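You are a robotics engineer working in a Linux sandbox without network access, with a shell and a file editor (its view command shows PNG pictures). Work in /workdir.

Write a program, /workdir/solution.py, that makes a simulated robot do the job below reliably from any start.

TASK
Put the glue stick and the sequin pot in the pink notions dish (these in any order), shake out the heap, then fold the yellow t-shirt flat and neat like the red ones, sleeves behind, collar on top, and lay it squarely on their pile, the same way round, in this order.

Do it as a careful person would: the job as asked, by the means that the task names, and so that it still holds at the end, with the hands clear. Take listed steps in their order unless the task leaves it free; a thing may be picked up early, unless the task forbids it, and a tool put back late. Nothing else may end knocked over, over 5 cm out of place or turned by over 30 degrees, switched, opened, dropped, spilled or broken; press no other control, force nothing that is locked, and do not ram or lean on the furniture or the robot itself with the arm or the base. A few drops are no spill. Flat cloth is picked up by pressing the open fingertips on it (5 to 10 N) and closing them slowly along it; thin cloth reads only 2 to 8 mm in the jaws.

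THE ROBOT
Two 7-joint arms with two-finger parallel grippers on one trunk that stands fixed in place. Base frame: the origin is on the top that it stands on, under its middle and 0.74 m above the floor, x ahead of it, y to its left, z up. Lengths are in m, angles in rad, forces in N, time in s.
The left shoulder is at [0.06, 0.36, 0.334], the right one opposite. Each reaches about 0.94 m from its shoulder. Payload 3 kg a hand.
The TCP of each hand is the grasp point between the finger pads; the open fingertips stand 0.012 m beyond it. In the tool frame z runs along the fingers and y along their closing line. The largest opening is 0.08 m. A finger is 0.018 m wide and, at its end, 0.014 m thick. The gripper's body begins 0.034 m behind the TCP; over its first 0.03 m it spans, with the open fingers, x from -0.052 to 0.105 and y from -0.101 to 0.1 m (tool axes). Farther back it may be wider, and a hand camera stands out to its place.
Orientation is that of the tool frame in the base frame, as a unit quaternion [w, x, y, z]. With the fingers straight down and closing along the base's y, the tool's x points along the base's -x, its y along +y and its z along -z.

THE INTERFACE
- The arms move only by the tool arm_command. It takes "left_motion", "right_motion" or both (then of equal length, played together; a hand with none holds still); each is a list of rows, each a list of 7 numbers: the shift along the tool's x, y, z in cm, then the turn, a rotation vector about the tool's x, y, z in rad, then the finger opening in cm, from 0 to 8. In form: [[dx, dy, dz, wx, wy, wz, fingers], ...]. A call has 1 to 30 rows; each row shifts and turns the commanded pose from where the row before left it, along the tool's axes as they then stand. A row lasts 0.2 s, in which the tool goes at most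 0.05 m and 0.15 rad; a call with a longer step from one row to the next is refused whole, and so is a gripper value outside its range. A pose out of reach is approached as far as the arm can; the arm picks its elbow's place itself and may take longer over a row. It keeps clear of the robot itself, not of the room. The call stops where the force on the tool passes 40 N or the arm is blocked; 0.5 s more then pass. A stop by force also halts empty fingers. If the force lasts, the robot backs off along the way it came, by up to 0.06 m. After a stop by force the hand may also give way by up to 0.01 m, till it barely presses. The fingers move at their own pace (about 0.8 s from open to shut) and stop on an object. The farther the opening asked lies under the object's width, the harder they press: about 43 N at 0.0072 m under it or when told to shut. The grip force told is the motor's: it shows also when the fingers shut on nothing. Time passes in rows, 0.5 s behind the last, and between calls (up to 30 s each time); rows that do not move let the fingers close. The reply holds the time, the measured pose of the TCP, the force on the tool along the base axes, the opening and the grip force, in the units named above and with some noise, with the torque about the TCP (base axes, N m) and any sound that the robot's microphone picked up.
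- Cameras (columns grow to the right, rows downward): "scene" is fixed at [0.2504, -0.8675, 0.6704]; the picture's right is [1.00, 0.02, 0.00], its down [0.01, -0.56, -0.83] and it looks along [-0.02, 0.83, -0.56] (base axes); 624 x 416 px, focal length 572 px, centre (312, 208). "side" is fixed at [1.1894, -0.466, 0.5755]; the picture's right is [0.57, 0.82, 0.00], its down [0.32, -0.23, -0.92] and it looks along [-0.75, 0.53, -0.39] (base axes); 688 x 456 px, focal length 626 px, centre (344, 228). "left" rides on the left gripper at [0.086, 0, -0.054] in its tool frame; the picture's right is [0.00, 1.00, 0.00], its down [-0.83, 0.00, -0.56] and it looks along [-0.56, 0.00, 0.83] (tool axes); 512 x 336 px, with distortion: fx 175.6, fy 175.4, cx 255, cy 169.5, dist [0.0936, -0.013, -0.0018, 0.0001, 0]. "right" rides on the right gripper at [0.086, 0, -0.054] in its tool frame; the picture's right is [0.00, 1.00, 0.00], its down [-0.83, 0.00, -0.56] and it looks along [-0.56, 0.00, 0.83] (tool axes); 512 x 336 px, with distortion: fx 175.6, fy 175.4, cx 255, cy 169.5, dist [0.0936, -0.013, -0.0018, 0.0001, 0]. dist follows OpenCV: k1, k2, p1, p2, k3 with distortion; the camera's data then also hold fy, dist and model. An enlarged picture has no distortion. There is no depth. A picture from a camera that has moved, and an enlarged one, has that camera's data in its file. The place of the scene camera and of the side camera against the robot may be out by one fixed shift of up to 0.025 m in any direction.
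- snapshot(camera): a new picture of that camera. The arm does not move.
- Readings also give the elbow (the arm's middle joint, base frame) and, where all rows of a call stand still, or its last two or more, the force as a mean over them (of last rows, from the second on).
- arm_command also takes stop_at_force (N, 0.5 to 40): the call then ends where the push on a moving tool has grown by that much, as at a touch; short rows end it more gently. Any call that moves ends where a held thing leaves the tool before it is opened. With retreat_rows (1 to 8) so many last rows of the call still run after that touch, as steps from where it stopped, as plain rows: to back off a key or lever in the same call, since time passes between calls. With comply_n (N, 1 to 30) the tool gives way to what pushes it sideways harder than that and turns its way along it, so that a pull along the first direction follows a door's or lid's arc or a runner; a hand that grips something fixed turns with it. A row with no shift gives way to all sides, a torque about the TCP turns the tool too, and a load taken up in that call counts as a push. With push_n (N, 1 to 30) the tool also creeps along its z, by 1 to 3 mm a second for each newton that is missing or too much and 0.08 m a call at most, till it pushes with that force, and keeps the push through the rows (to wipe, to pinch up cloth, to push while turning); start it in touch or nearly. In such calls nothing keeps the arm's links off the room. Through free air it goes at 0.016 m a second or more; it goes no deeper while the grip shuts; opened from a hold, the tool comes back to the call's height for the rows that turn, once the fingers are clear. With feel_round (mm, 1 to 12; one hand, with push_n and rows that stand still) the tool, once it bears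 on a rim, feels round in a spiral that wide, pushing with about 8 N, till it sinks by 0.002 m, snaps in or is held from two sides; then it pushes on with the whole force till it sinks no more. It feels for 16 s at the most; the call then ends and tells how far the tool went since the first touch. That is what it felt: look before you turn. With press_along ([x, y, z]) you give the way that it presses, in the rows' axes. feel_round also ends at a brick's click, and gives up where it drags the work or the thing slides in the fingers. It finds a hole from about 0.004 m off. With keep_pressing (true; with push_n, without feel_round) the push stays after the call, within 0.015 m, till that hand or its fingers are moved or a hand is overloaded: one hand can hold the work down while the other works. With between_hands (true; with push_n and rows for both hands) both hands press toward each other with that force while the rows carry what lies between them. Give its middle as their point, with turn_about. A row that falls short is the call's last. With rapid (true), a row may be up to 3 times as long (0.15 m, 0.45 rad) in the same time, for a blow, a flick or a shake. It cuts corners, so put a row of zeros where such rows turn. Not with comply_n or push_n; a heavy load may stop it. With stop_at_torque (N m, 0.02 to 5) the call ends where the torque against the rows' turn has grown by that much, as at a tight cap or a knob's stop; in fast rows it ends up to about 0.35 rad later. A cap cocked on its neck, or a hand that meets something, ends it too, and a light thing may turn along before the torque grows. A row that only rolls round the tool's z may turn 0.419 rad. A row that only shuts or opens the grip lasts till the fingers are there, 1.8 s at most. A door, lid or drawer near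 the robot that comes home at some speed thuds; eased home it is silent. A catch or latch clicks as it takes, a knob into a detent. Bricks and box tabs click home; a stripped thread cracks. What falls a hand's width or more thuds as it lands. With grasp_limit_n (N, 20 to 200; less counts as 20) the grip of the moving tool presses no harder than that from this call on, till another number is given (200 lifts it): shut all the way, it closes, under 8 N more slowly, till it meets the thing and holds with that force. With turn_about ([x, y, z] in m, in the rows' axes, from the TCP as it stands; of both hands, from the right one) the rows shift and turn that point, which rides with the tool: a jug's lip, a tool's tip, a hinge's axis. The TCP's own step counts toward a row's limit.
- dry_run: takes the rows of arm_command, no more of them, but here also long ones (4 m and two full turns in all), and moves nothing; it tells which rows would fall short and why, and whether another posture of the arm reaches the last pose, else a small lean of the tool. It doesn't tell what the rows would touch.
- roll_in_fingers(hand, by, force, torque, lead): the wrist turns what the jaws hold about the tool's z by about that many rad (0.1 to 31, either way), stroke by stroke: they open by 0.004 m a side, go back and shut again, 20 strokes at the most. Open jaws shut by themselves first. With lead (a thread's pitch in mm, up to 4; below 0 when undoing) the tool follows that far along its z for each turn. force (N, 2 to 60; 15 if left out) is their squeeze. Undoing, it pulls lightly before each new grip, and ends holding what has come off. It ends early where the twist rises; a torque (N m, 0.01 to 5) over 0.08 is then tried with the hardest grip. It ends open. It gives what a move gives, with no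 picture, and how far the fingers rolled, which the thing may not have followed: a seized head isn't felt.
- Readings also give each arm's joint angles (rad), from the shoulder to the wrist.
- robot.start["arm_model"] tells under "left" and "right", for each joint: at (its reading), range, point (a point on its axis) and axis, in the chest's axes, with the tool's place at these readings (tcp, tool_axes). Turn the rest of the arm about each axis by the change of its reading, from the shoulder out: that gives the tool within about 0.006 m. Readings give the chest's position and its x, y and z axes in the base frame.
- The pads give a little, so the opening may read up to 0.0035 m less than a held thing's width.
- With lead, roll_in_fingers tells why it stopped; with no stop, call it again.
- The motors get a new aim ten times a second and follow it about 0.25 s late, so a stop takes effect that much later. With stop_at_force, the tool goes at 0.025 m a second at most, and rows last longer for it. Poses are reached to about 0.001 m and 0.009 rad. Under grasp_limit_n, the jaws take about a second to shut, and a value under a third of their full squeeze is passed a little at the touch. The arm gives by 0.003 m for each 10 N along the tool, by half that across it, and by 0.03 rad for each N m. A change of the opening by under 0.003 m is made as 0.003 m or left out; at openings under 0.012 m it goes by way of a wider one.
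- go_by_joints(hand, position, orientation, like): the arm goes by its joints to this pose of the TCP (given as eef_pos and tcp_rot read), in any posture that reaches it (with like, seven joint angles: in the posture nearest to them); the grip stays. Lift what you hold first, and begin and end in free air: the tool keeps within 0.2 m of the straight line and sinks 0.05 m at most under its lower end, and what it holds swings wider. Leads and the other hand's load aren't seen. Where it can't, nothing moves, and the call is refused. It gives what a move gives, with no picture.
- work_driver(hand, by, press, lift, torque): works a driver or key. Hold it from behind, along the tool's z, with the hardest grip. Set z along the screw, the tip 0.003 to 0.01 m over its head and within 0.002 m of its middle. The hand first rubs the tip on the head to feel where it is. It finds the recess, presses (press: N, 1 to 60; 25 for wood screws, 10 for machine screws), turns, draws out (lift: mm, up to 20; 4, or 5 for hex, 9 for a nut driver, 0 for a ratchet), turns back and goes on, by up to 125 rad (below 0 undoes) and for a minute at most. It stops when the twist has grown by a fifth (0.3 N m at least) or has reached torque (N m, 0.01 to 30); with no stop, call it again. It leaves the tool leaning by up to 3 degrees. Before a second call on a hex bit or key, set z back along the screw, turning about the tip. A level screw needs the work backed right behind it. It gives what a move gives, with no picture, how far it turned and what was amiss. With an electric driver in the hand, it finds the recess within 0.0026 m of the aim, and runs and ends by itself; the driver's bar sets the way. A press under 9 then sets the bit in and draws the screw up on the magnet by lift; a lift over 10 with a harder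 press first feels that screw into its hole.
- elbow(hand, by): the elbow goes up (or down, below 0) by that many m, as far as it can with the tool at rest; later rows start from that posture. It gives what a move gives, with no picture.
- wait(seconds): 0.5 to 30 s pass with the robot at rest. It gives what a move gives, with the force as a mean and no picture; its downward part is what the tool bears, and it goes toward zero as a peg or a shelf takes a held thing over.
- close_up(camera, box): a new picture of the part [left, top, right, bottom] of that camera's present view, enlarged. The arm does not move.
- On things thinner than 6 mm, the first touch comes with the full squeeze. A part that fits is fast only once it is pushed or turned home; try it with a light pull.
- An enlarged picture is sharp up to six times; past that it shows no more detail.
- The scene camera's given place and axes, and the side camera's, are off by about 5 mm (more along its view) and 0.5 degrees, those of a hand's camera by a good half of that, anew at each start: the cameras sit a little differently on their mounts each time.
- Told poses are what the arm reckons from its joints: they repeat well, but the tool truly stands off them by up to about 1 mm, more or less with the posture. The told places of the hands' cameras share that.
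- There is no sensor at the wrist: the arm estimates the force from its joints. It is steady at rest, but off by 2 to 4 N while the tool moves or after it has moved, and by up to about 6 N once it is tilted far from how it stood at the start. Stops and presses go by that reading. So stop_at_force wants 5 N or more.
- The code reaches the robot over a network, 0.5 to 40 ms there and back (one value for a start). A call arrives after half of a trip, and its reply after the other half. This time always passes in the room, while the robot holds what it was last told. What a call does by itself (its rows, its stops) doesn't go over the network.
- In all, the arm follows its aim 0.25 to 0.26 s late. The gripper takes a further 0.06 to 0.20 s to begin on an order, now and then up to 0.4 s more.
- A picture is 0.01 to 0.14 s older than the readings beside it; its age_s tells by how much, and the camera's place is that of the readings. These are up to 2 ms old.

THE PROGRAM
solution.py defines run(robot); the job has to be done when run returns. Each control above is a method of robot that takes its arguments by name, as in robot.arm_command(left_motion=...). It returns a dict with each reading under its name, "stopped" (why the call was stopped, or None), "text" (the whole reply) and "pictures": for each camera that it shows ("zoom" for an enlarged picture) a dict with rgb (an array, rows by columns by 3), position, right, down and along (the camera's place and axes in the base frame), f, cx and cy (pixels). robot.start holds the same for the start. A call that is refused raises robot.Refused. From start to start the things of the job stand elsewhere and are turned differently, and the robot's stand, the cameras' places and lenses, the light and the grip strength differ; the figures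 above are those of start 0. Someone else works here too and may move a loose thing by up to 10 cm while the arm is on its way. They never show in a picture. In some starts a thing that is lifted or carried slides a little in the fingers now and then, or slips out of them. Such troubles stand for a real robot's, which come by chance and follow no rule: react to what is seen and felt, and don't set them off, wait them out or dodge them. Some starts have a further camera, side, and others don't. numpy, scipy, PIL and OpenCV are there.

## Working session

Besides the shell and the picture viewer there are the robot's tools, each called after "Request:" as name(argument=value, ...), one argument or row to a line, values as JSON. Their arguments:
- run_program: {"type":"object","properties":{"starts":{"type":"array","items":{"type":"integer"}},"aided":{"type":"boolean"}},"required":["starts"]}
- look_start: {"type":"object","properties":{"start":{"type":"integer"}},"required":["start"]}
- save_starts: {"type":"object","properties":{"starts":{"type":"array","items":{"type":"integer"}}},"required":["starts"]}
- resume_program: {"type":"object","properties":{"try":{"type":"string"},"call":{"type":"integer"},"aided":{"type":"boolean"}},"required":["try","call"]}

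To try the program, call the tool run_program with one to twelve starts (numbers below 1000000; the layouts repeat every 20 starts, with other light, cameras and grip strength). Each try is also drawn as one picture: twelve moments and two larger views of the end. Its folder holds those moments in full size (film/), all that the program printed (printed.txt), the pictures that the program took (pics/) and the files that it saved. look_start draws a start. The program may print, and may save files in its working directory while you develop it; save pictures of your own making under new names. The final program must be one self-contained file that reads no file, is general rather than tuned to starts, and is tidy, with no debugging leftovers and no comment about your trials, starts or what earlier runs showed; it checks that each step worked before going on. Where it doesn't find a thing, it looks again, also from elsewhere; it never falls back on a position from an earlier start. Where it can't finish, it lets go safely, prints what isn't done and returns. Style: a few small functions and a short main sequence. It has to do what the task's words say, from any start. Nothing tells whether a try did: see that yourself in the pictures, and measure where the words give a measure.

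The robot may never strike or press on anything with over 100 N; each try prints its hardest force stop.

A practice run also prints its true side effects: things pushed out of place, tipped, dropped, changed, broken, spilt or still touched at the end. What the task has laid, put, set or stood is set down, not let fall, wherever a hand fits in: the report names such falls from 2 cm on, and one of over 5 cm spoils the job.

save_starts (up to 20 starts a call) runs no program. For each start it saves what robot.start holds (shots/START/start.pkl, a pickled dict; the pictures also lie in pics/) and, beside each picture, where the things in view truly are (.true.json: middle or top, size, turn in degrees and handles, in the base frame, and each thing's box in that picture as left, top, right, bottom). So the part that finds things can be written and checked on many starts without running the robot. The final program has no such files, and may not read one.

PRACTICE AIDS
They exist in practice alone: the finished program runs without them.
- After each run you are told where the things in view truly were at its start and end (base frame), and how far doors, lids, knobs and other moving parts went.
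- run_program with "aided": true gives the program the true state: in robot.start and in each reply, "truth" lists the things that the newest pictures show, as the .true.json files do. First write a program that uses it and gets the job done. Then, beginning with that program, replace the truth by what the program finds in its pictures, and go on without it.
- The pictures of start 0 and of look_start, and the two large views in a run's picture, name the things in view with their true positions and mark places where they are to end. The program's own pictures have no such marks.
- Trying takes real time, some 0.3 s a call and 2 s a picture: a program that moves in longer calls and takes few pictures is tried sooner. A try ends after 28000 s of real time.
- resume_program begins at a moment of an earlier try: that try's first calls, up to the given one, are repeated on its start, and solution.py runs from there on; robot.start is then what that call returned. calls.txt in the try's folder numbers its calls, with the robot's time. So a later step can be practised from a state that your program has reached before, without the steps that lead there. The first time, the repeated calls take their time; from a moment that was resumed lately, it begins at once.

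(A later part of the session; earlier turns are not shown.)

```bash
cd /workdir && ls && cat dev/x1.py && cat dev/build.sh && wc -l dev/main.py solution.py
```

```text
dev
pics
runs
shots
solution.py
start0

import os
_st = int(os.getcwd().split('start')[-1])
LEANS_AT_PINCH, STRETCH = [({LEFT: 0.35, RIGHT: 0.0}, 0.0), ({LEFT: 0.45, RIGHT: 0.15}, 0.0), ({LEFT: 0.35, RIGHT: 0.0}, 0.004)][_st // 20 % 3]
MOST_FOLDS = 1
def _AFTER(ln):
    def f(bot, pile):
        ln(bot, pile); pat_down(bot, pile); ln(bot, pile)
        return True
    return f
#!/bin/sh
# build.sh [experiment file]
cd /workdir; cat dev/main.py $1 dev/hooks.py > solution.py; python3 -c "import ast;ast.parse(open('solution.py').read())"
  959 dev/main.py
 1077 solution.py
 2036 total
```

```bash
cd /workdir && sed -n 1,480p dev/main.py
```

```text
"""Puts the sequin pot and the glue stick in the dish, shakes out the t-shirt, folds it and lays it on the pile.

The shirt is spread face down with its collar away from the robot and its sides are folded in. Both hands then
lift it by the shoulders and lay it on the pile, hem half first and chest on top.
"""
from collections import namedtuple

import cv2
import numpy as np
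from scipy.spatial.transform import Rotation as Rot

LEFT, RIGHT = HANDS = ("left", "right")
SIDE = {LEFT: 1, RIGHT: -1}
SHOULDER = {LEFT: np.array([0.06, 0.36]), RIGHT: np.array([0.06, -0.36])}
SHOULDER_Z = 0.334
HAND_LENGTH, WRIST_OFFSET = 0.2104, 0.088
DOWN = Rot.from_quat([0, 1, 0, 0])
LEANS = np.array(sorted(np.arange(-0.9, 1.3, 0.005), key=abs))
TOUCH_Z = 0.0175
PARK = np.array([0.36, -0.5, 0.42])
SURVEY = np.array([(0.4, -0.05), (0.6, 0.4), (0.3, 0.3)])

MAT_RGB = np.array([98, 130, 109])
COLOURS = {  # hue from and to in degrees, least saturation
    "green": (90, 178, 0.12), "yellow": (31, 60, 0.45), "orange": (10, 28, 0.5), "red": (-12.5, 8, 0.33),
    "pink": (-35, -12.5, 0.35), "purple": (-105, -62, 0.25)}

Notion = namedtuple("Notion", "name colour width height grip_z seat")
POT = Notion("sequin pot", "orange", 0.042, 0.030, 0.023, -0.026)
GLUE = Notion("glue stick", "purple", 0.025, 0.072, 0.052, 0.030)
DISH_FLOOR, DISH_RIM = 0.004, 0.028
PILE_TOP, PILE_HALF = 0.042, np.array([0.095, 0.115])
MOST_LIFTS, MOST_FOLDS = 30, 4
INSET, DEPTH, OPENING, SPLAY, SLEEVE_DROP = 0.018, 0.024, 5, 0.3, 0.007
LEANS_AT_PINCH, STRETCH = {LEFT: 0.35, RIGHT: 0.0}, 0.0
SHIRT_OUTLINE = [(0.05, 0), (0.16, 0), (0.19, 0.1), (0.05, 0.2), (0.19, 0.19), (0.21, 0.25), (0.245, 0.32), (0.06, 0.39)]
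SHIRT_LENGTH, HEM_HALF, FOLD_HALF, HOLD_HALF = 0.42, 0.157, 0.095, 0.066


class Unfinished(Exception):
    """A step could not be done."""


# ---------------------------------------------------------------- geometry

def vec(*parts):
    return np.hstack(parts).astype(float)


def unit(v):
    return np.asarray(v, float) / max(np.linalg.norm(v), 1e-9)


def dist(a, b):
    return np.linalg.norm(np.subtract(a, b), axis=-1)


def normal(d):
    return vec(-d[1], d[0])


def angle(d):
    return float(np.arctan2(d[1], d[0]))


def heading(a):
    return vec(np.cos(a), np.sin(a))


def near_angle(a, to, period=2 * np.pi):
    return to + (a - to + period / 2) % period - period / 2


def farthest(points, direction):
    """The middle of the points that lie farthest in a direction."""
    reach = points @ unit(direction)
    tip = points[np.argmax(reach)]
    return points[(reach > reach.max() - 0.003) & (dist(points, tip) < 0.02)].mean(0)


class Frame:
    """Axes on the table: `up` runs along a thing, `left` across it."""

    def __init__(self, origin, up):
        self.origin, self.up = np.asarray(origin, float), unit(up)
        self.left = normal(self.up)

    def at(self, left, up):
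        return self.origin + left * self.left + up * self.up

    def local(self, points):
        return (points - self.origin) @ self.left, (points - self.origin) @ self.up


def box_around(points):
    """The frame of the least rectangle round the points, `up` along its length, and its width and length."""
    centre, size, turn = cv2.minAreaRect((points * 1000).astype(np.float32))
    up = heading(np.radians(turn + (90 if size[1] > size[0] else 0)))
    return Frame(np.array(centre) / 1000, up), min(size) / 1000, max(size) / 1000


def depth_inside(corners, points):
    """How far points lie inside a convex polygon whose corners run anticlockwise; below 0 is outside."""
    inward = [normal(unit(b - a)) for a, b in zip(corners, np.roll(corners, -1, 0))]
    return np.min([(points - a) @ n for a, n in zip(corners, inward)], axis=0)


def hull(points):
    return cv2.convexHull(points.astype(np.float32))[:, 0].astype(float)


# ---------------------------------------------------------------- arm poses
# A pose is a place, a yaw and a tilt: the way that the fingers lean from straight down, times the angle.

def azimuth(hand, p):
    return angle(p[:2] - SHOULDER[hand])


def in_reach(hand, p, tilts):
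    """For each tilt, whether the wrist stays well within the arm's range."""
    lean = np.linalg.norm(tilts, axis=1, keepdims=True)
    along = np.c_[tilts * np.sinc(lean / np.pi), -np.cos(lean)]
    back = vec(SHOULDER[hand], SHOULDER_Z) - p + HAND_LENGTH * along
    axial = (back * along).sum(1)
    span = np.hypot(np.linalg.norm(np.cross(back, along), axis=1) - WRIST_OFFSET, axial)
    return (span > 0.245) & (span < 0.703) & (np.linalg.norm(back[:, :2], axis=1) > 0.19)


def least_lean(hand, p, way):
    fits = in_reach(hand, p, np.outer(LEANS, way))
    return float(LEANS[np.argmax(fits)]) if fits.any() else None


def tilt_at(hand, p):
    """The least tilt toward or away from the shoulder with which the hand gets to p."""
    outward = heading(azimuth(hand, p))
    lean = least_lean(hand, p, outward)
    if lean is None:
        lean = 1.17 + p[2] - SHOULDER_Z if dist(p[:2], SHOULDER[hand]) > 0.4 else LEANS.min()
    return outward * lean


def tool_rotation(yaw, tilt):
    return Rot.from_rotvec([tilt[1], -tilt[0], 0]) * Rot.from_euler("z", yaw) * DOWN


def usable_yaw(hand, p, yaw):
    return near_angle(yaw, azimuth(hand, p) - 0.8 * SIDE[hand])


def grasp_pose(hand, p, yaw, either_way=True):
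    """The yaw nearest to the given one, and a tilt about the closing line only, that reach p; or None."""
    for turn in sorted(np.arange(-1.5, 1.6, 0.15) if either_way else np.arange(-0.6, 0.7, 0.15), key=abs):
        way = heading(yaw + turn)
        lean = least_lean(hand, p, way)
        if lean is None:
            continue
        if not either_way:
            if -0.8 < lean < 0.5:
                return usable_yaw(hand, p, yaw + turn), way * lean
        elif abs(lean) < 0.45:
            return near_angle(yaw + turn, azimuth(hand, p) - 0.4 * SIDE[hand], np.pi), way * lean
        elif abs(lean) < 0.95 and abs(way @ heading(azimuth(hand, p))) > 0.93:
            return usable_yaw(hand, p, angle(-way * lean)), way * lean  # the camera on the upper side
    return None


def pair(centre, across, half, z, splay=0.0):
    """Way points for two hands on either side of a centre, cameras outward; the left leans so the wrists are splayed."""
    points = {}
    for hand in (RIGHT, LEFT):
        p, inward = vec(centre + across * half * SIDE[hand], z), -across * SIDE[hand]
        tilt = tilt_at(hand, p)
        if splay and hand == LEFT:
            tilt = tilt + inward * max(0, max(0.1, splay - points[RIGHT][2] @ across) - tilt @ inward)
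        points[hand] = (p, usable_yaw(hand, p, angle(inward)), tilt)
    return points


def together(*steps):
    return {hand: [step[hand] for step in steps] for hand in steps[0]}


def leg_rows(start, goal, step, turn):
    """Rows of one straight leg for each hand, none longer than step or turning farther than turn."""
    def sample(hand, shares):
        states = start[hand] + np.outer(shares, goal[hand] - start[hand])
        turns = Rot.concatenate([tool_rotation(s[3], tilt_at(hand, s[:3]) + s[4:]) for s in states])
        back = turns[:-1].inv()
        return np.c_[100 * back.apply(np.diff(states[:, :3], axis=0)), (back * turns[1:]).as_rotvec()]

    def load(rows):
        return np.maximum(np.linalg.norm(rows[:, :3], axis=1) / (100 * step), np.linalg.norm(rows[:, 3:], axis=1) / turn)

    shares = np.linspace(0, 1, 25)
    total = np.r_[0, np.cumsum(np.max([load(sample(hand, shares)) for hand in start], axis=0) + 1e-6)]
    for count in range(int(np.ceil(total[-1])), 200):
        rows = {hand: sample(hand, np.interp(np.linspace(0, total[-1], count + 1), total, shares)) for hand in start}
        if all(load(r).max() < 1.03 for r in rows.values()):
            return {hand: r.tolist() for hand, r in rows.items()}
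    raise Unfinished("a move is out of reach")


# ---------------------------------------------------------------- pictures

class View:
    """A hand camera's picture, white-balanced and redrawn as if the camera had looked straight down."""
    SIZE, SCALE = 720, 260

    def __init__(self, picture, gains):
        self.foot, self.height = np.array(picture["position"][:2]), picture["position"][2]
        slopes = (np.indices((self.SIZE, self.SIZE)).transpose(1, 2, 0) - self.SIZE / 2) / self.SCALE
        rays = np.dstack([slopes, -np.ones(slopes.shape[:2])])
        depth = np.maximum(rays @ picture["along"], 1e-3)
        x, y = rays @ picture["right"] / depth, rays @ picture["down"] / depth
        k1, k2, p1, p2, k3 = picture.get("dist", np.zeros(5))
        r2 = np.minimum(x * x + y * y, 4)
        swell = 1 + k1 * r2 + k2 * r2 ** 2 + k3 * r2 ** 3
        u = (x * swell + 2 * p1 * x * y + p2 * (r2 + 2 * x * x)) * picture["f"] + picture["cx"]
        v = (y * swell + p1 * (r2 + 2 * y * y) + 2 * p2 * x * y) * picture.get("fy", picture["f"]) + picture["cy"]
        rgb = (picture["rgb"] * gains / 255).astype(np.float32)
        self.rgb = cv2.remap(rgb, np.where(r2 < 4, u, -9).astype(np.float32), v.astype(np.float32), cv2.INTER_LINEAR)
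        self.hsv = cv2.cvtColor(cv2.GaussianBlur(self.rgb, (0, 0), 0.9), cv2.COLOR_RGB2HSV)

    def cell(self, z):
        return (self.height - z) / self.SCALE

    def blobs(self, colour, z, least, join=0.0, thin=0.003):
        """The filled patches of a colour with at least that area, largest first, as points at height z."""
        low, high, saturation = COLOURS[colour]
        hue = (self.hsv[..., 0] + 180) % 360 - 180
        mask = ((hue > low) & (hue < high) & (self.hsv[..., 1] > saturation) & (self.hsv[..., 2] > 0.1)).astype(np.uint8)
        for operation, size in ((cv2.MORPH_OPEN, thin), (cv2.MORPH_CLOSE, join)):
            width = int(size / self.cell(z) / 2) * 2 + 1
            mask = cv2.morphologyEx(mask, operation, cv2.getStructuringElement(cv2.MORPH_ELLIPSE, (width, width)))
        found = []
        for outline in cv2.findContours(mask, cv2.RETR_EXTERNAL, cv2.CHAIN_APPROX_SIMPLE)[0]:
            if cv2.contourArea(outline) * self.cell(z) ** 2 > least:
                patch = cv2.drawContours(np.zeros_like(mask), [outline], 0, 1, -1)
                found.append(self.foot + (np.argwhere(patch) - self.SIZE / 2) * self.cell(z))
        return sorted(found, key=len, reverse=True)

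    def white(self, points, z):
        """Those of the points that show white."""
        rows, columns = np.round((points - self.foot) / self.cell(z) + self.SIZE / 2).astype(int).T
        return points[(self.hsv[rows, columns, 1] < 0.25) & (self.hsv[rows, columns, 2] > 0.5)]


def white_balance(rgb):
    """Gains that give the cutting mat its own colour."""
    hue, saturation, _ = cv2.split(cv2.cvtColor(np.ascontiguousarray(rgb), cv2.COLOR_RGB2HSV))
    mat = (hue > 38) & (hue < 95) & (saturation > 25)
    return MAT_RGB / np.median(rgb[mat], axis=0) if mat.mean() > 0.05 else np.ones(3)


# ---------------------------------------------------------------- the robot

class Bot:
    """Moves the hands along way points and takes pictures with the left hand's camera."""

    def __init__(self, robot):
        self.robot, self.now = robot, robot.start
        self.opening = {hand: 8.0 for hand in HANDS}
        self.gains = None

    def place(self, hand):
        return np.array(self.now[hand + "_eef_pos"])

    def gap(self, hand):
        return self.now[hand + "_finger_gap"]

    def holds_cloth(self, hands):
        return all(self.gap(hand) > 0.0007 for hand in hands)

    def yaw_and_tilt(self, hand):
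        rotation = Rot.from_quat(np.roll(self.now[hand + "_tcp_rot"], -1))
        along = rotation.apply([0, 0, 1])
        tilt = unit(along[:2]) * np.arccos(np.clip(-along[2], -1, 1))
        yaw = -(tool_rotation(0, tilt).inv() * rotation).as_rotvec()[2]
        return usable_yaw(hand, self.place(hand), yaw), tilt

    def send(self, rows, **options):
        for first in range(0, len(next(iter(rows.values()))), 30):
            motions = {hand + "_motion": r[first:first + 30] for hand, r in rows.items()}
            self.now = self.robot.arm_command(**motions, **options)
            if self.now["stopped"]:
                return False
        return True

    def move(self, ways, step=0.048, rest=0, opening=None, **options):
        """Runs through each hand's list of (place, yaw, tilt). A yaw left out stays; a tilt left out is the least."""
        state, rows = {}, {hand: [] for hand in ways}
        for hand in ways:
            yaw, tilt = self.yaw_and_tilt(hand)
            state[hand] = vec(self.place(hand), yaw, tilt - tilt_at(hand, self.place(hand)))
            self.opening[hand] = self.opening[hand] if opening is None else float(opening)
        for k in range(max(map(len, ways.values()))):
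            goal = dict(state)
            for hand in (hand for hand in ways if k < len(ways[hand])):
                p, yaw, tilt = (*ways[hand][k], None, None)[:3]
                goal[hand] = vec(p, state[hand][3] if yaw is None else yaw, (0, 0) if tilt is None else tilt - tilt_at(hand, p))
            for hand, shifts in leg_rows(state, goal, step, 0.43 if options.get("rapid") else 0.145).items():
                rows[hand] += shifts
            state = goal
        return self.send({hand: [row + [self.opening[hand]] for row in rows[hand] + [[0] * 6] * rest] for hand in ways}, **options)

    def shift(self, hands, *offsets, **options):
        """Moves hands by offsets from where they are, turned as they are."""
        return self.move({h: [(self.place(h) + o, *self.yaw_and_tilt(h)) for o in offsets] for h in hands}, **options)

    def grip(self, hands, opening, **options):
        self.opening.update({hand: float(opening) for hand in hands})
        self.send({hand: [[0] * 6 + [float(opening)]] for hand in hands}, **options)

    def let_go(self, hands, opening, brush=(0, 0)):
        """Opens the fingers and rises; a brush sideways on the way lays down what stood between them."""
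        self.grip(hands, opening)
        self.shift(hands, vec(brush, 0.002), vec(brush, 0.09))

    def raised(self, hand, z):
        p = self.place(hand)
        return (vec(p[:2], max(p[2], z)), *self.yaw_and_tilt(hand))

    def travel(self, hand, p, yaw, tilt, opening=8):
        """Takes an empty hand through free air to a pose, and undoes any sideways drift of its elbow."""
        self.move({hand: [self.raised(hand, 0.16), (p, yaw, tilt)]}, opening=opening)
        joints = list(self.now[hand + "_joint angles"])
        if dist(self.place(hand), p) > 0.05 or (p[2] > 0.4 and abs(joints[2]) > 0.45):
            joints[0], joints[2], joints[4] = -SIDE[hand] * azimuth(hand, p), 0, 0
            orientation = np.roll(tool_rotation(yaw, tilt).as_quat(), 1)
            try:
                self.now = self.robot.go_by_joints(hand=hand, position=list(p), orientation=list(orientation), like=joints)
            except self.robot.Refused:
                pass

    def park_right(self):
        if dist(self.place(RIGHT), PARK) > 0.05:
            self.travel(RIGHT, PARK, 0.3, vec(0, 0))

    def snap(self):
        picture = self.robot.snapshot(camera=LEFT)["pictures"][LEFT]
        if self.gains is None:
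            self.gains = white_balance(picture["rgb"])
        return View(picture, self.gains)

    def look(self, centre, z=0.47, lead=-0.035, opening=8):
        """A view from above the centre, or from as near to it as the left arm gets."""
        self.park_right()
        outward = heading(azimuth(LEFT, centre))
        p, tilt = vec(SHOULDER[LEFT] + outward * max(dist(centre, SHOULDER[LEFT]) + lead, 0.3), z), -0.3 * outward
        while not in_reach(LEFT, p, tilt[None])[0] or dist(p[:2], SHOULDER[RIGHT]) < 0.29:
            p[:2] -= 0.01 * outward
        self.travel(LEFT, p, angle(outward), tilt, opening)
        return self.snap()

    def search(self, find, what, near=None, **options):
        """Looks near a place and then over the whole table till `find` makes something of a view."""
        stands = ([] if near is None else [(near, options)]) + [(centre, {"z": z}) for z in (0.5, 0.32) for centre in SURVEY]
        for centre, how in stands:
            found = find(self.look(centre, **how))
            if found is not None:
                return found
        raise Unfinished("the %s is not to be seen" % what)


# ---------------------------------------------------------------- the table and what stands on it

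def find_mat(bot):
    """The corners of the cutting mat, as far as the hand sees it."""
    patches = [view.blobs("green", 0, 0.1, thin=0.012)[:1] for view in (bot.look(centre, z=0.5) for centre in SURVEY)]
    if not any(patches):
        raise Unfinished("the table is not to be seen")
    corners = hull(np.vstack(sum(patches, [])))
    return cv2.approxPolyDP(corners.astype(np.float32), 0.008, True)[:, 0].astype(float)


def see_dish(view):
    """The dish's frame, with `left` pointing away from the right arm's foot."""
    for points in view.blobs("pink", DISH_RIM, 0.004, join=0.01):
        dish, width, length = box_around(points)
        if 0.105 < width < 0.14 and 0.135 < length < 0.17:
            return Frame(dish.origin, dish.up * np.sign(dish.left @ (dish.origin - SHOULDER[RIGHT])))
    return None


def see_pile(view):
    """The pile's frame, with `up` toward the collars: away from the print."""
    for points in view.blobs("red", PILE_TOP - 0.006, 0.012, join=0.01):
        pile, width, length = box_around(points)
        stars = [star.mean(0) for star in view.blobs("yellow", PILE_TOP, 0.0004)]
        stars = [star for star in stars if dist(star, pile.origin) < 0.09]
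        if 0.17 < width < 0.225 and 0.21 < length < 0.265 and stars:
            return Frame(pile.origin, pile.up * np.sign(pile.up @ (pile.origin - stars[0])))
    return None


def off_pile_by(pile, points):
    """How far points lie outside the pile's edges; below 0 is on it."""
    return (np.abs(pile.local(points)).T - PILE_HALF).max(-1)


def find_from_above(bot, see, what, near=None):
    """Finds a thing with a frame and measures it again with the camera right above it."""
    frame = bot.search(see, what, near, z=0.36, lead=0.066)
    if near is None or dist(frame.origin, near) > 0.03:
        frame = see(bot.look(frame.origin, z=0.36, lead=0.066)) or frame
    return frame


# ---------------------------------------------------------------- the notions

def see_notion(view, notion, mat):
    """The points that the thing covers at half its height."""
    for points in view.blobs(notion.colour, notion.height / 2, 0.00018, join=0.04, thin=0.004):
        _, width, length = box_around(points)
        if 0.6 * notion.width < width < 2 * notion.width and length < 0.14 and depth_inside(mat, points.mean(0)) > 0:
            return points
    return None


def locate(bot, notion, mat, near):
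    """Where the thing is, seen from right above, and the way that it lies if it is not standing."""
    for _ in range(4):
        points = bot.search(lambda view: see_notion(view, notion, mat), notion.name, near, z=0.24, lead=0.066)
        box, width, length = box_around(points)
        settled, near = near is not None and dist(box.origin, near) < 0.015, box.origin
        if settled:
            break
    return box.origin, box.up if notion is GLUE and length > 0.058 and length > 2 * width else None


def take(bot, notion, mat, spot, lying):
    """Grips and lifts the thing; gives the height of the grip, or None if it was not there to be had."""
    z = 0.016 if lying is not None else notion.grip_z
    pose = grasp_pose(LEFT, vec(spot, z), azimuth(LEFT, spot) if lying is None else angle(lying))
    if pose is None:
        pose = azimuth(LEFT, spot) - np.pi, tilt_at(LEFT, vec(spot, z))
    yaw, tilt = pose
    above = vec(spot, z) - 0.075 * tool_rotation(yaw, tilt).apply([0, 0, 1])
    bot.move({LEFT: [(above + vec(0, 0, 0.05), yaw, tilt), (above, yaw, tilt)]}, opening=7.5)
    points = see_notion(bot.snap(), notion, mat)
    if points is None or dist(box_around(points)[0].origin, spot) > 0.025:
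        return None
    if bot.move({LEFT: [(vec(spot, z), yaw, tilt)]}, stop_at_force=12):
        bot.grip([LEFT], 0, grasp_limit_n=25)
    if not 0.6 * notion.width < bot.gap(LEFT) < notion.width + 0.008:
        bot.let_go([LEFT], 7.5)
        return None
    bot.move({LEFT: [(above, yaw, tilt)]})
    return z


def set_in_dish(bot, notion, dish, grip_z):
    """Carries the thing over the table to its seat in the dish and sets it down."""
    seat, yaw, z = dish.at(0.008, notion.seat), usable_yaw(LEFT, dish.origin, angle(-dish.left)), 0.135 + grip_z
    inward = vec(SHOULDER[LEFT] + 0.5 * heading(azimuth(LEFT, bot.place(LEFT))), z)
    bot.move({LEFT: [bot.raised(LEFT, z), (inward,), (vec(seat, z), yaw)]})
    if bot.gap(LEFT) < 0.01:
        return
    now = see_dish(bot.snap())
    if now and dist(now.origin, dish.origin) > 0.015:
        seat, yaw = now.at(0.008, notion.seat), usable_yaw(LEFT, now.origin, angle(-now.left))
    bot.move({LEFT: [(vec(seat, z), yaw), (vec(seat, grip_z + 0.045),)]})
    bot.move({LEFT: [(vec(seat, grip_z + DISH_FLOOR + 0.001),)]}, stop_at_force=7)
    bot.let_go([LEFT], 100 * bot.gap(LEFT) + 1.0)


def put_in_dish(bot, notion, mat):
    dish, spot = find_from_above(bot, see_dish, "dish"), None
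    for _ in range(7):
        spot, lying = locate(bot, notion, mat, spot)
        if dist(spot, dish.origin) < 0.2:
            dish = find_from_above(bot, see_dish, "dish", dish.origin)
            if np.all(np.abs(dish.local(spot)) < (0.048, 0.063)):
                return
        grip_z = take(bot, notion, mat, spot, lying)
        if grip_z is not None:
            set_in_dish(bot, notion, dish, grip_z)
            spot = dish.at(0.008, notion.seat)
    raise Unfinished("the %s could not be put in the dish" % notion.name)
```

```bash
cd /workdir && sed -n 480,1000p dev/main.py
```

```text
    raise Unfinished("the %s could not be put in the dish" % notion.name)


# ---------------------------------------------------------------- seeing the shirt

Cloth = namedtuple("Cloth", "points print_area")


def see_shirt(view, pile, z=0.005):
    """The points that the shirt covers, and how much of its print's white ground shows."""
    parts = view.blobs("yellow", z, 0.0012, thin=0.007)
    parts = [p for p in parts if len(p) * view.cell(z) ** 2 > 0.006 or dist(p.mean(0), pile.origin) > 0.13]
    if not parts or len(parts[0]) * view.cell(z) ** 2 < 0.008:
        return None
    points = np.vstack([p for p in parts if dist(p.mean(0), parts[0].mean(0)) < 0.3])
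    return Cloth(points, len(view.white(points, z)) * view.cell(z) ** 2)


def find_shirt(bot, pile, near):
    """The shirt's points, from a view that shows all of it."""
    for _ in range(3):
        cloth = bot.search(lambda view: see_shirt(view, pile), "t-shirt", near)
        if dist(cloth.points, near).max() < 0.35:
            break
        near = box_around(cloth.points)[0].origin
    return cloth


def edges(frame, points, heights):
    """The right and left edge of the cloth at each height along the frame; nan where there is none."""
    left, up = frame.local(points)
    rows = [left[np.abs(up - h) < 0.004] for h in heights]
    return np.array([(row.min(), row.max()) if len(row) else (np.nan, np.nan) for row in rows]).T


def find_hem(points):
    """The shirt's frame, from the middle of its hem toward the collar, if the lower body lies open; else None."""
    cell, size = 0.005, 170
    shape = np.full((50, 77), -1.0, np.float32)
    shape[:9, :], shape[:, :9], shape[:, -9:] = 0, 0, 0
    shape[9:, 9:-9] = 1 / (41 * 59)
    rim = np.ones(shape.shape, bool)
    rim[5:, 5:-5] = False
    shape[rim] = -1 / rim.sum()
    best = (0, None)
    for turn in np.radians(np.arange(0, 360, 3)):
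        frame = Frame(points.mean(0), heading(turn))
        left, up = np.clip(np.array(frame.local(points)) / cell + size / 2, 0, size - 1).astype(int)
        mask = np.zeros((size, size), np.float32)
        mask[up, left] = 1
        _, score, _, (col, row) = cv2.minMaxLoc(cv2.matchTemplate(mask, shape, cv2.TM_CCORR))
        if score > best[0]:
            best = score, Frame(frame.at((col + 38.5 - size / 2) * cell, (row + 8 - size / 2) * cell), frame.up)
    if best[0] < 0.88:
        return None
    frame, heights = best[1], np.arange(0.05, 0.21, 0.02)
    slope, offset = np.polyfit(heights, edges(frame, points, heights).mean(0), 1)
    frame = Frame(frame.at(offset, 0), frame.up + slope * frame.left)
    hem = edges(Frame(frame.origin, -frame.left), points, np.arange(-0.12, 0.13, 0.02))[0]
    frame = Frame(frame.at(0, np.median(hem)), frame.up)
    sides = np.abs(edges(frame, points, np.arange(0.03, 0.19, 0.02)))
    return frame if np.all(np.abs(sides - HEM_HALF) < 0.016) and np.all(np.abs(hem - np.median(hem)) < 0.022) else None


def sleeve_tip(shirt, points, side):
    return farthest(points[shirt.local(points)[1] > 0.2], side * shirt.left + 0.3 * shirt.up)


def upper_edge(frame, points, places):
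    """How far up the cloth reaches at each place across the frame; nan where there is none."""
    return edges(Frame(frame.origin, -frame.left), points, np.negative(places))[1]


def lies_flat(shirt, points):
    """Whether the body is open to its full width and length and both sleeves show."""
    right, left = edges(shirt, points, np.arange(0.04, 0.22, 0.02))
    across, collar = shirt.local(points)[0], upper_edge(shirt, points, [0])[0]
    return bool(np.all(np.abs(left - right - 2 * HEM_HALF) < 0.022) and abs(collar - SHIRT_LENGTH) < 0.025
                and min(across.max(), -across.min()) > 0.177)


# ---------------------------------------------------------------- shaking out and spreading

def site_cost(hems, axes, mat, pile):
    """For each place of the hem, how badly a shirt would lie there for the mat, the pile and the arms."""
    def away(hand, left, up):
        return dist(hems + axes.at(left, up), SHOULDER[hand])

    outline = [hems + axes.at(side * left, up) for side in (1, -1) for left, up in SHIRT_OUTLINE]
    on_mat = np.min([depth_inside(mat, p) for p in outline], axis=0)
    off_pile = np.min([off_pile_by(pile, p) for p in outline], axis=0)
    off_foot = np.min([away(LEFT, left, 0) for left in np.linspace(-HEM_HALF, HEM_HALF, 7)], axis=0)
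    lacks = [(1000, -on_mat), (1, 0.06 - on_mat), (1000, 0.015 - off_pile), (1, 0.06 - off_pile),
             (100, 0.18 - off_foot), (1, 0.27 - off_foot), (3, 0.27 - away(LEFT, -HEM_HALF, 0)),
             (3, away(RIGHT, -HEM_HALF, 0) - 0.72), (2, away(RIGHT, -HOLD_HALF, 0.4) - 0.78),
             (1, away(LEFT, 0.24, 0.33) - 0.76)]
    return sum(weight * np.maximum(lack, 0) ** 2 for weight, lack in lacks) + 0.002 * (angle(axes.up) + 0.25) ** 2


def choose_site(mat, pile):
    """Where the shirt is best spread: on the mat, off the pile and within reach of both hands."""
    hems = np.mgrid[0.2:0.55:0.005, 0.25:0.55:0.005].reshape(2, -1).T
    turns = np.radians(np.arange(-40, 31, 2.5))
    costs = np.array([site_cost(hems, Frame((0, 0), heading(turn)), mat, pile) for turn in turns])
    turn, hem = np.unravel_index(np.argmin(costs), costs.shape)
    return Frame(hems[hem], heading(turns[turn]))


def touch_height(tilt):
    """The height of the TCP at which the fingertips meet flat cloth."""
    lean = np.linalg.norm(tilt)
    return TOUCH_Z + 0.008 * np.sin(lean) - 0.012 * (1 - np.cos(lean))


def press_on(bot, poses, opening, raised):
    """Sets the open fingertips on the cloth with about 7 N; on cloth that is raised off the table it feels its way."""
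    ways, lowest = {}, {}
    for hand, (spot, yaw, tilt) in poses.items():
        touch, apart = touch_height(tilt), heading(yaw) * -0.04 * (len(poses) > 1)
        ways[hand] = [(vec(spot + apart, touch + 0.12), yaw, tilt)]
        ways[hand] += [(vec(spot, touch + up), yaw, tilt) for up in ((0.1,) if raised else (0.035, 0.008, 0))]
        lowest[hand] = touch - 0.003 + 0.002 * np.linalg.norm(tilt)
    if not bot.move(ways, opening=opening) or any(dist(bot.place(hand), ways[hand][-1][0]) > 0.015 for hand in poses):
        return False
    if raised:
        bot.shift(poses, vec(0, 0, -0.1), stop_at_force=6)
    for _ in range(4):
        press = {hand: min((7 - bot.now[hand + "_wrist_force"][2]) * 0.04, 100 * (bot.place(hand)[2] - lowest[hand]))
                 for hand in poses}
        if max(map(abs, press.values())) < 0.09:
            break
        bot.send({hand: [[0, 0, float(np.clip(press[hand], -0.3, 0.18)), 0, 0, 0, opening]] for hand in poses})
    return True


def pinch(bot, poses, opening, raised=False):
    """Pinches up the cloth, or lets go again if a hand gets none. poses: for each hand (spot, yaw, tilt)."""
    if press_on(bot, poses, opening, raised):
        bot.grip(poses, 0, grasp_limit_n=200)
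        if bot.holds_cloth(poses):
            return True
    bot.shift(poses, vec(0, 0, 0.004))
    bot.let_go(poses, opening)
    return False


def pinch_left(bot, spot, closing, opening, raised=False):
    pose = grasp_pose(LEFT, vec(spot, TOUCH_Z), angle(normal(closing)))
    return pose is not None and pinch(bot, {LEFT: (spot, *pose)}, opening, raised)


def trail(bot, ways, step):
    """Lays held cloth down along the ways, to their ends even if the move is cut short; tells whether all held."""
    bot.move(ways, step=step)
    for _ in range(2):
        if any(dist(bot.place(hand), way[-1][0]) > 0.02 for hand, way in ways.items()):
            bot.move({hand: way[-1:] for hand, way in ways.items()}, step=step)
    return bot.holds_cloth(ways)


def two_hand_poses(spots, leans=None):
    """Pinch poses for both hands, closing across the line between them; None if one is out of reach."""
    across, poses = unit(spots[LEFT] - spots[RIGHT]), {}
    for hand, spot in spots.items():
        pose = grasp_pose(hand, vec(spot, TOUCH_Z), angle(-across * SIDE[hand]), either_way=False)
        if pose is None:
            return None
        yaw, tilt = pose
        if leans and np.linalg.norm(tilt) < leans[hand]:
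            tilt = heading(yaw) * leans[hand]
        poses[hand] = (spot, yaw, tilt)
    return poses


def shake(bot, hands):
    up, down = vec(0, 0, 0.02), vec(0, 0, -0.1)
    ways = {hand: [(bot.place(hand) + offset,) for offset in (down, down, up, up) * 2] for hand in hands}
    bot.move(ways, step=0.14, rest=2, rapid=True)


def inside_tip(points, tip, depth):
    """A spot to pinch inside a tip of the cloth, and the way from the tip into the cloth."""
    inward = unit(points[dist(points, tip) < 0.05].mean(0) - tip)
    return tip + depth * inward, inward


def hang_by_one(bot, site, spot, inward, raised=False):
    """Lifts the shirt by one spot, shakes it and trails it out across the site."""
    if not pinch_left(bot, spot, normal(inward), 4, raised):
        return False
    middle = site.at(0, 0.22)
    bot.move({LEFT: [bot.raised(LEFT, 0.4 if raised else 0.1), (vec(middle, 0.58), azimuth(LEFT, middle) - 0.6)]})
    shake(bot, [LEFT])
    path = [(-0.2, 0.54), (0.25, 0.06), (0.29, 0.022)]
    held = trail(bot, {LEFT: [(vec(site.at(left, 0.2), z),) for left, z in path]}, 0.045)
    bot.let_go([LEFT], 5)
    return held


def hang_by_two(bot, site, spots, drop, opening):
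    """Lifts the shirt by two spots, draws it taut, shakes it and trails it toward the robot; it hangs `drop` deep."""
    poses = two_hand_poses(spots)
    if poses is None or not pinch(bot, poses, opening):
        return False
    half, middle = dist(*spots.values()) / 2, site.at(0.02, 0.22)
    lift = {hand: (vec(spot, 0.1), yaw, tilt) for hand, (spot, yaw, tilt) in poses.items()}
    bot.move(together(lift, pair(middle, site.left, max(half - 0.01, 0.14), drop + 0.1)))
    if drop < SHIRT_LENGTH and bot.holds_cloth(HANDS):
        taut = not bot.move(together(pair(middle, site.left, 0.27, drop + 0.1)), stop_at_force=6)
        half = dist(bot.place(LEFT), bot.place(RIGHT)) / 2 - 0.012 * taut
        bot.move(together(pair(middle, site.left, half, drop + 0.1)))
        shake(bot, HANDS)
    aside, end = max(0, half - 0.18), 0.015 if drop == SHIRT_LENGTH else 0.04
    path = [(end + drop + 0.015, drop + 0.04), (end + drop + 0.015, drop), (end + 0.065, 0.05), (end, 0.02)]
    held = trail(bot, together(*[pair(site.at(aside, up), site.left, half + 0.002, z) for up, z in path]), 0.035)
    bot.let_go(HANDS, 2.5, -0.025 * site.up)
    return held


def hem_spots(site, shirt, points):
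    """Pinch spots in the hem's corners, for each hand the one on its side."""
    spots = {}
    for hand in HANDS:
        outward = shirt.left * np.sign(shirt.left @ site.left) * SIDE[hand]
        corner = farthest(points[shirt.local(points)[1] < 0.15], outward - shirt.up)
        spots[hand] = corner + 0.006 * shirt.up - 0.013 * outward
    return spots


def widest_tips(site, points, after_pair):
    """The next two tips to hang it by: its two ends, or what trails farthest and the held end farther from that."""
    near = points[site.local(points)[1] < 0.11] if after_pair else []
    ends = [farthest(near if len(near) else points, side * site.left) for side in (1, -1)]
    if after_pair:
        trailing = farthest(points, site.up)
        ends[int(dist(ends[0], trailing) > dist(ends[1], trailing))] = trailing
    return dict(zip(HANDS, ends))


def next_hold(site, cloth, shirt, last):
    """How to lift the shirt next, by its hem, by two tips or by one, and where.

    The left hand has to get the wearer's left side. A print that shows while the collar is far tells that it has not.
    """
    points = cloth.points
    collar_far = shirt.up @ site.up > 0 if shirt else last == "two"
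    if cloth.print_area > 0.0006 and collar_far:
        return "one", {LEFT: farthest(points, -site.left)}
    if shirt:
        return "hem", hem_spots(site, shirt, points)
    if last in ("one", "two"):
        tips = widest_tips(site, points, last == "two")
        if dist(*tips.values()) > 0.36 and two_hand_poses(tips):
            return "two", tips
    usable = points[np.abs(dist(points, SHOULDER[LEFT]) - 0.53) < 0.3]
    return "one", {LEFT: farthest(usable, -site.left) if last == "one" else usable[np.argmax(dist(usable, points.mean(0)))]}


def take_off_pile(bot, site, pile, points):
    """Lifts cloth that has come to lie on the pile and trails it out on the site; tells whether there was any."""
    on_pile = points[off_pile_by(pile, points) < -0.02]
    if len(on_pile) < 0.03 * len(points):
        return False
    spot = on_pile[np.argmin(dist(on_pile, pile.at(-0.055, 0.07)))]
    hang_by_one(bot, site, *inside_tip(on_pile, spot, 0.005), raised=True)
    return True


def spread(bot, site, pile):
    """Shakes the shirt out till it lies flat and face down on the site; gives its frame and its points."""
    last, misses = None, 0
    for _ in range(MOST_LIFTS):
        cloth = find_shirt(bot, pile, site.at(0, 0.22))
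        if take_off_pile(bot, site, pile, cloth.points):
            last, misses = "one", 0
            continue
        shirt = find_hem(cloth.points)
        if shirt and last == "hem" and cloth.print_area < 0.0006 and lies_flat(shirt, cloth.points):
            return shirt, cloth.points
        hold, tips = next_hold(site, cloth, shirt, last) if misses < 2 else next_hold(site, cloth, None, None)
        inside = {hand: inside_tip(cloth.points, tip, 0.022 + 0.012 * (misses % 4)) for hand, tip in tips.items()}
        if hold == "one":
            done = hang_by_one(bot, site, *inside[LEFT])
        elif hold == "two":
            done = hang_by_two(bot, site, {hand: inside[hand][0] for hand in HANDS}, 0.33, 4)
        else:
            done = hang_by_two(bot, site, tips, SHIRT_LENGTH, 3)
        misses = 0 if done and not hold == last == "hem" else misses + 1
        last = hold if done else last
    raise Unfinished("the t-shirt could not be spread flat")


def draw_out_sleeves(bot, pile, shirt, points):
    """Draws out any sleeve that lies tucked under its shoulder; gives the shirt's frame and its points."""
    for side in (1, -1, 1, -1):
        collar, shoulder = upper_edge(shirt, points, [0, side * 0.16])
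        if collar - shoulder < 0.06:
            continue
        spot, goal = sleeve_tip(shirt, points, side) - 0.01 * side * shirt.left - 0.018 * shirt.up, shirt.at(side * 0.224, 0.32)
        if pinch_left(bot, spot, shirt.up, 3):
            bot.move({LEFT: [(vec(spot, 0.03),), (vec(goal, 0.03),), (vec(goal, 0.02),)]}, step=0.02)
            bot.let_go([LEFT], 3)
        points = find_shirt(bot, pile, shirt.at(0, 0.22)).points
        shirt = find_hem(points) or shirt
    return shirt, points


# ---------------------------------------------------------------- folding

def fold_over(bot, spot, goal, inward, height):
    """Pinches an edge, turns it over in a low arc and lays it at the goal."""
    if not pinch_left(bot, spot, inward, 3):
        return False
    way = []
    for share in np.linspace(0, 1, 7)[1:]:
        p = vec(spot + (goal - spot) * (1 - np.cos(np.pi * share)) / 2, 0.014 * (1 + share) + height * np.sin(np.pi * share))
        way.append((p, None, tilt_at(LEFT, p) - 0.3 * share * inward))
    bot.move({LEFT: way}, step=0.035)
    bot.grip([LEFT], 2)
    bot.shift([LEFT], vec(0.015 * inward, 0.02), vec(0.015 * inward, 0.1))
    return True


def fold_side(bot, pile, shirt, points, side):
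    """Folds in what lies out on one side, first at the hem and then at the sleeve; gives the shirt's points."""
    inward, tip = -side * shirt.left, shirt.local(sleeve_tip(shirt, points, side))
    for _ in range(5):
        left, up = shirt.local(points)
        out = side * left > FOLD_HALF + 0.028
        if np.any(out & (up < 0.08)):
            k = np.argmax(np.where(up < 0.12, side * left - 0.6 * np.abs(up - 0.025), -1))
            goal = shirt.at(side * (2 * FOLD_HALF + 0.014) - left[k], up[k])
            fold_over(bot, points[k] + 0.008 * inward, goal, inward, 0.045)
        elif np.any(out & (up > 0.2)):
            edge = sleeve_tip(shirt, points, side)
            tip_left, tip_up = tip or shirt.local(edge)
            goal = shirt.at(side * (2 * FOLD_HALF + 0.004) - tip_left, np.clip(tip_up, 0.32, 0.36) - SLEEVE_DROP)
            if fold_over(bot, edge + 0.01 * inward - 0.012 * shirt.up, goal, inward, 0.07):
                tip = None
        else:
            break
        points = find_shirt(bot, pile, shirt.at(0, 0.22)).points
    return points


def is_strip(shirt, points):
    """Whether both sides are folded in along straight lines, as wide apart as the pile is wide."""
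    right, left = edges(shirt, points, np.arange(0.03, 0.38, 0.02))
    width = left - right
    return bool(np.all(width < 0.215) and np.all(width[:8] > 0.135) and np.all(width[8:] > 0.16))


def strip_frame(shirt, points):
    """The frame along the middle of the folded strip."""
    heights = np.arange(0.03, 0.38, 0.02)
    middles = edges(shirt, points, heights).mean(0)
    slope, offset = np.polyfit(heights, middles, 1)
    return Frame(shirt.at(offset, 0), shirt.up + slope * shirt.left)


def shoulder_spots(strip, points):
    """Spots just inside the strip's upper corners, low enough for the pinch to take the folded sleeves too."""
    right, left = np.nanmean(edges(strip, points, [0.35, 0.365, 0.38]), axis=1)
    half = min((left - right) / 2, min(left, -right) + 0.004) - INSET
    across, up = strip.local(points)
    top = np.mean([up[np.abs(across - side * half) < 0.006].max() for side in (1, -1)])
    return {hand: strip.at(SIDE[hand] * half, top - DEPTH) for hand in HANDS}


def draw_nearer(bot, shirt, points, by):
    """Draws the strip's upper end toward the right hand."""
    edge = shirt.at(edges(shirt, points, [0.33])[0, 0] + 0.012, 0.33)
    if pinch_left(bot, edge, shirt.left, 4):
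        bot.shift([LEFT], vec(0, 0, 0.012), vec(-by * shirt.left, 0.012), step=0.02)
        bot.let_go([LEFT], 5, -0.015 * shirt.left)


def take_by_shoulders(bot, pile, shirt, points):
    """Pinches both shoulders; gives the strip's frame, or None if they are not to be had."""
    for _ in range(5):
        shirt = strip_frame(shirt, points)
        spots = shoulder_spots(shirt, points)
        poses = two_hand_poses(spots, LEANS_AT_PINCH)
        if poses is None:
            draw_nearer(bot, shirt, points, np.clip(1.2 * (dist(spots[RIGHT], SHOULDER[RIGHT]) - 0.79), 0.03, 0.1))
        elif pinch(bot, poses, OPENING):
            return shirt
        points = find_shirt(bot, pile, shirt.at(0, 0.22)).points
        box = box_around(points)[0]
        up = box.up * np.sign(box.up @ shirt.up)
        shirt = Frame(box.origin + up * ((points - box.origin) @ up).min(), up)
        if not is_strip(shirt, points):
            break
    return None


def lay_on_pile(bot, site, shirt, pile):
    """Lifts the strip, lays its hem half on the pile and turns the chest half over on it; tells if it got there."""
    def over_pile(up, z, roll=0.0, wider=0.0):
        points = pair(pile.at(0, up), -pile.left, half + wider, PILE_TOP + z, SPLAY)
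        room = {hand: np.clip(10 * (dist(points[hand][0][:2], SHOULDER[hand]) - 0.26), 0, 1) for hand in HANDS}
        return {hand: (p, yaw, tilt - room[hand] * roll * pile.up) for hand, (p, yaw, tilt) in points.items()}

    half, start = dist(bot.place(LEFT), bot.place(RIGHT)) / 2 + STRETCH, (bot.place(LEFT) + bot.place(RIGHT))[:2] / 2
    lift = [pair(start - back * shirt.up, shirt.left, half, z, SPLAY) for back, z in ((0.03, 0.12), (0.14, 0.3), (0.2, 0.51))]
    bot.move(together(*lift, over_pile(0.091, 0.47)), step=0.035, rest=5)
    if not bot.holds_cloth(HANDS):
        trail(bot, together(*[pair(site.at(0, up), site.left, half, z, SPLAY) for up, z in ((0.38, 0.5), (0.1, 0.03))]), 0.04)
        bot.let_go(HANDS, 5)
        return False
    path = [(0.091, 0.44), (0.017, 0.39), (-0.166, 0.2), (-0.08, 0.17, 0.1), (0.006, 0.12, 0.2), (0.061, 0.065, 0.3)]
    trail(bot, together(*[over_pile(*point) for point in path]), 0.03)
    bot.grip(HANDS, 4)
    bot.move(together(over_pile(0.081, 0.065, 0.25)), step=0.02)
    bot.move(together(over_pile(0.075, 0.15, 0.1), over_pile(-0.03, 0.26, wider=0.06)))
    return True


def pat_down(bot, pile):
    """Presses the folded shirt flat with the open fingertips, from its fold to its shoulders."""
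    for up in (-0.092, 0.02, 0.095):
        for left in (0.03, -0.03):
            spot = pile.at(left, up)
            pose = grasp_pose(LEFT, vec(spot, PILE_TOP + 0.02), angle(pile.up))
            if pose and press_on(bot, {LEFT: (spot, *pose)}, 8, raised=True):
                bot.shift([LEFT], vec(0, 0, 0.07))


def lies_neatly(bot, pile):
    """Whether the shirt covers the pile edge to edge, with its whole print flat on top and away from the collar."""
    view, z = bot.look(pile.origin, z=0.4, lead=0.066), PILE_TOP + 0.012
    cloth = see_shirt(view, pile, z)
    white = view.white(pile.at(*np.mgrid[-0.08:0.08:0.002, -0.11:0.06:0.002].reshape(2, -1, 1)), z)
    if cloth is None or len(white) * 0.002 ** 2 < 0.0045:
        return False
    extents = np.array([(part.max(), -part.min()) for part in pile.local(cloth.points)])
    sides = np.abs(edges(pile, cloth.points, np.arange(-0.08, 0.09, 0.02)))
    collar = upper_edge(pile, cloth.points, np.arange(-0.06, 0.07, 0.02))
    bare = [red for red in view.blobs("red", PILE_TOP, 0.001) if off_pile_by(pile, red.mean(0)) < 0.03]
    return bool(np.all(np.abs(extents - PILE_HALF[:, None]) < 0.02) and np.all(np.abs(extents.sum(1) - 2 * PILE_HALF) < 0.022)
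                and np.all(sides > 0.072) and np.all(collar > 0.088) and all(off_pile_by(pile, red).max() < 0.02 for red in bare))


def fold_onto_pile(bot, mat):
    """Spreads, folds and lays the shirt, and begins again where the outcome is not neat."""
    pile = find_from_above(bot, see_pile, "pile of red t-shirts")
    for _ in range(MOST_FOLDS):
        site = choose_site(mat, pile)
        shirt, points = draw_out_sleeves(bot, pile, *spread(bot, site, pile))
        for side in (-1, 1, -1):
            points = fold_side(bot, pile, shirt, points, side)
        if not is_strip(shirt, points):
            continue
        pile = find_from_above(bot, see_pile, "pile of red t-shirts", pile.origin)
        shirt = take_by_shoulders(bot, pile, shirt, points)
        if shirt and lay_on_pile(bot, site, shirt, pile) and lies_neatly(bot, pile):
            return
    raise Unfinished("the t-shirt does not lie neatly folded on the pile")


def let_go_safely(bot):
    """Sets down what the hands still hold and lifts them clear."""
    holding = [hand for hand in HANDS if bot.opening[hand] == 0]
    if holding:
        bot.shift(holding, vec(0, 0, 0.025 - min(bot.place(hand)[2] for hand in holding)), stop_at_force=7)
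        bot.let_go(holding, 7)


def run(robot):
    bot = Bot(robot)
    to_do = ["sequin pot in the dish", "glue stick in the dish", "t-shirt shaken out, folded and on the pile"]
    try:
        mat = find_mat(bot)
        for notion in (POT, GLUE):
            put_in_dish(bot, notion, mat)
            to_do.pop(0)
        fold_onto_pile(bot, mat)
    except (Unfinished, robot.Refused) as trouble:
        print("Not done: %s (%s)" % ("; ".join(to_do), trouble))
        let_go_safely(bot)
```

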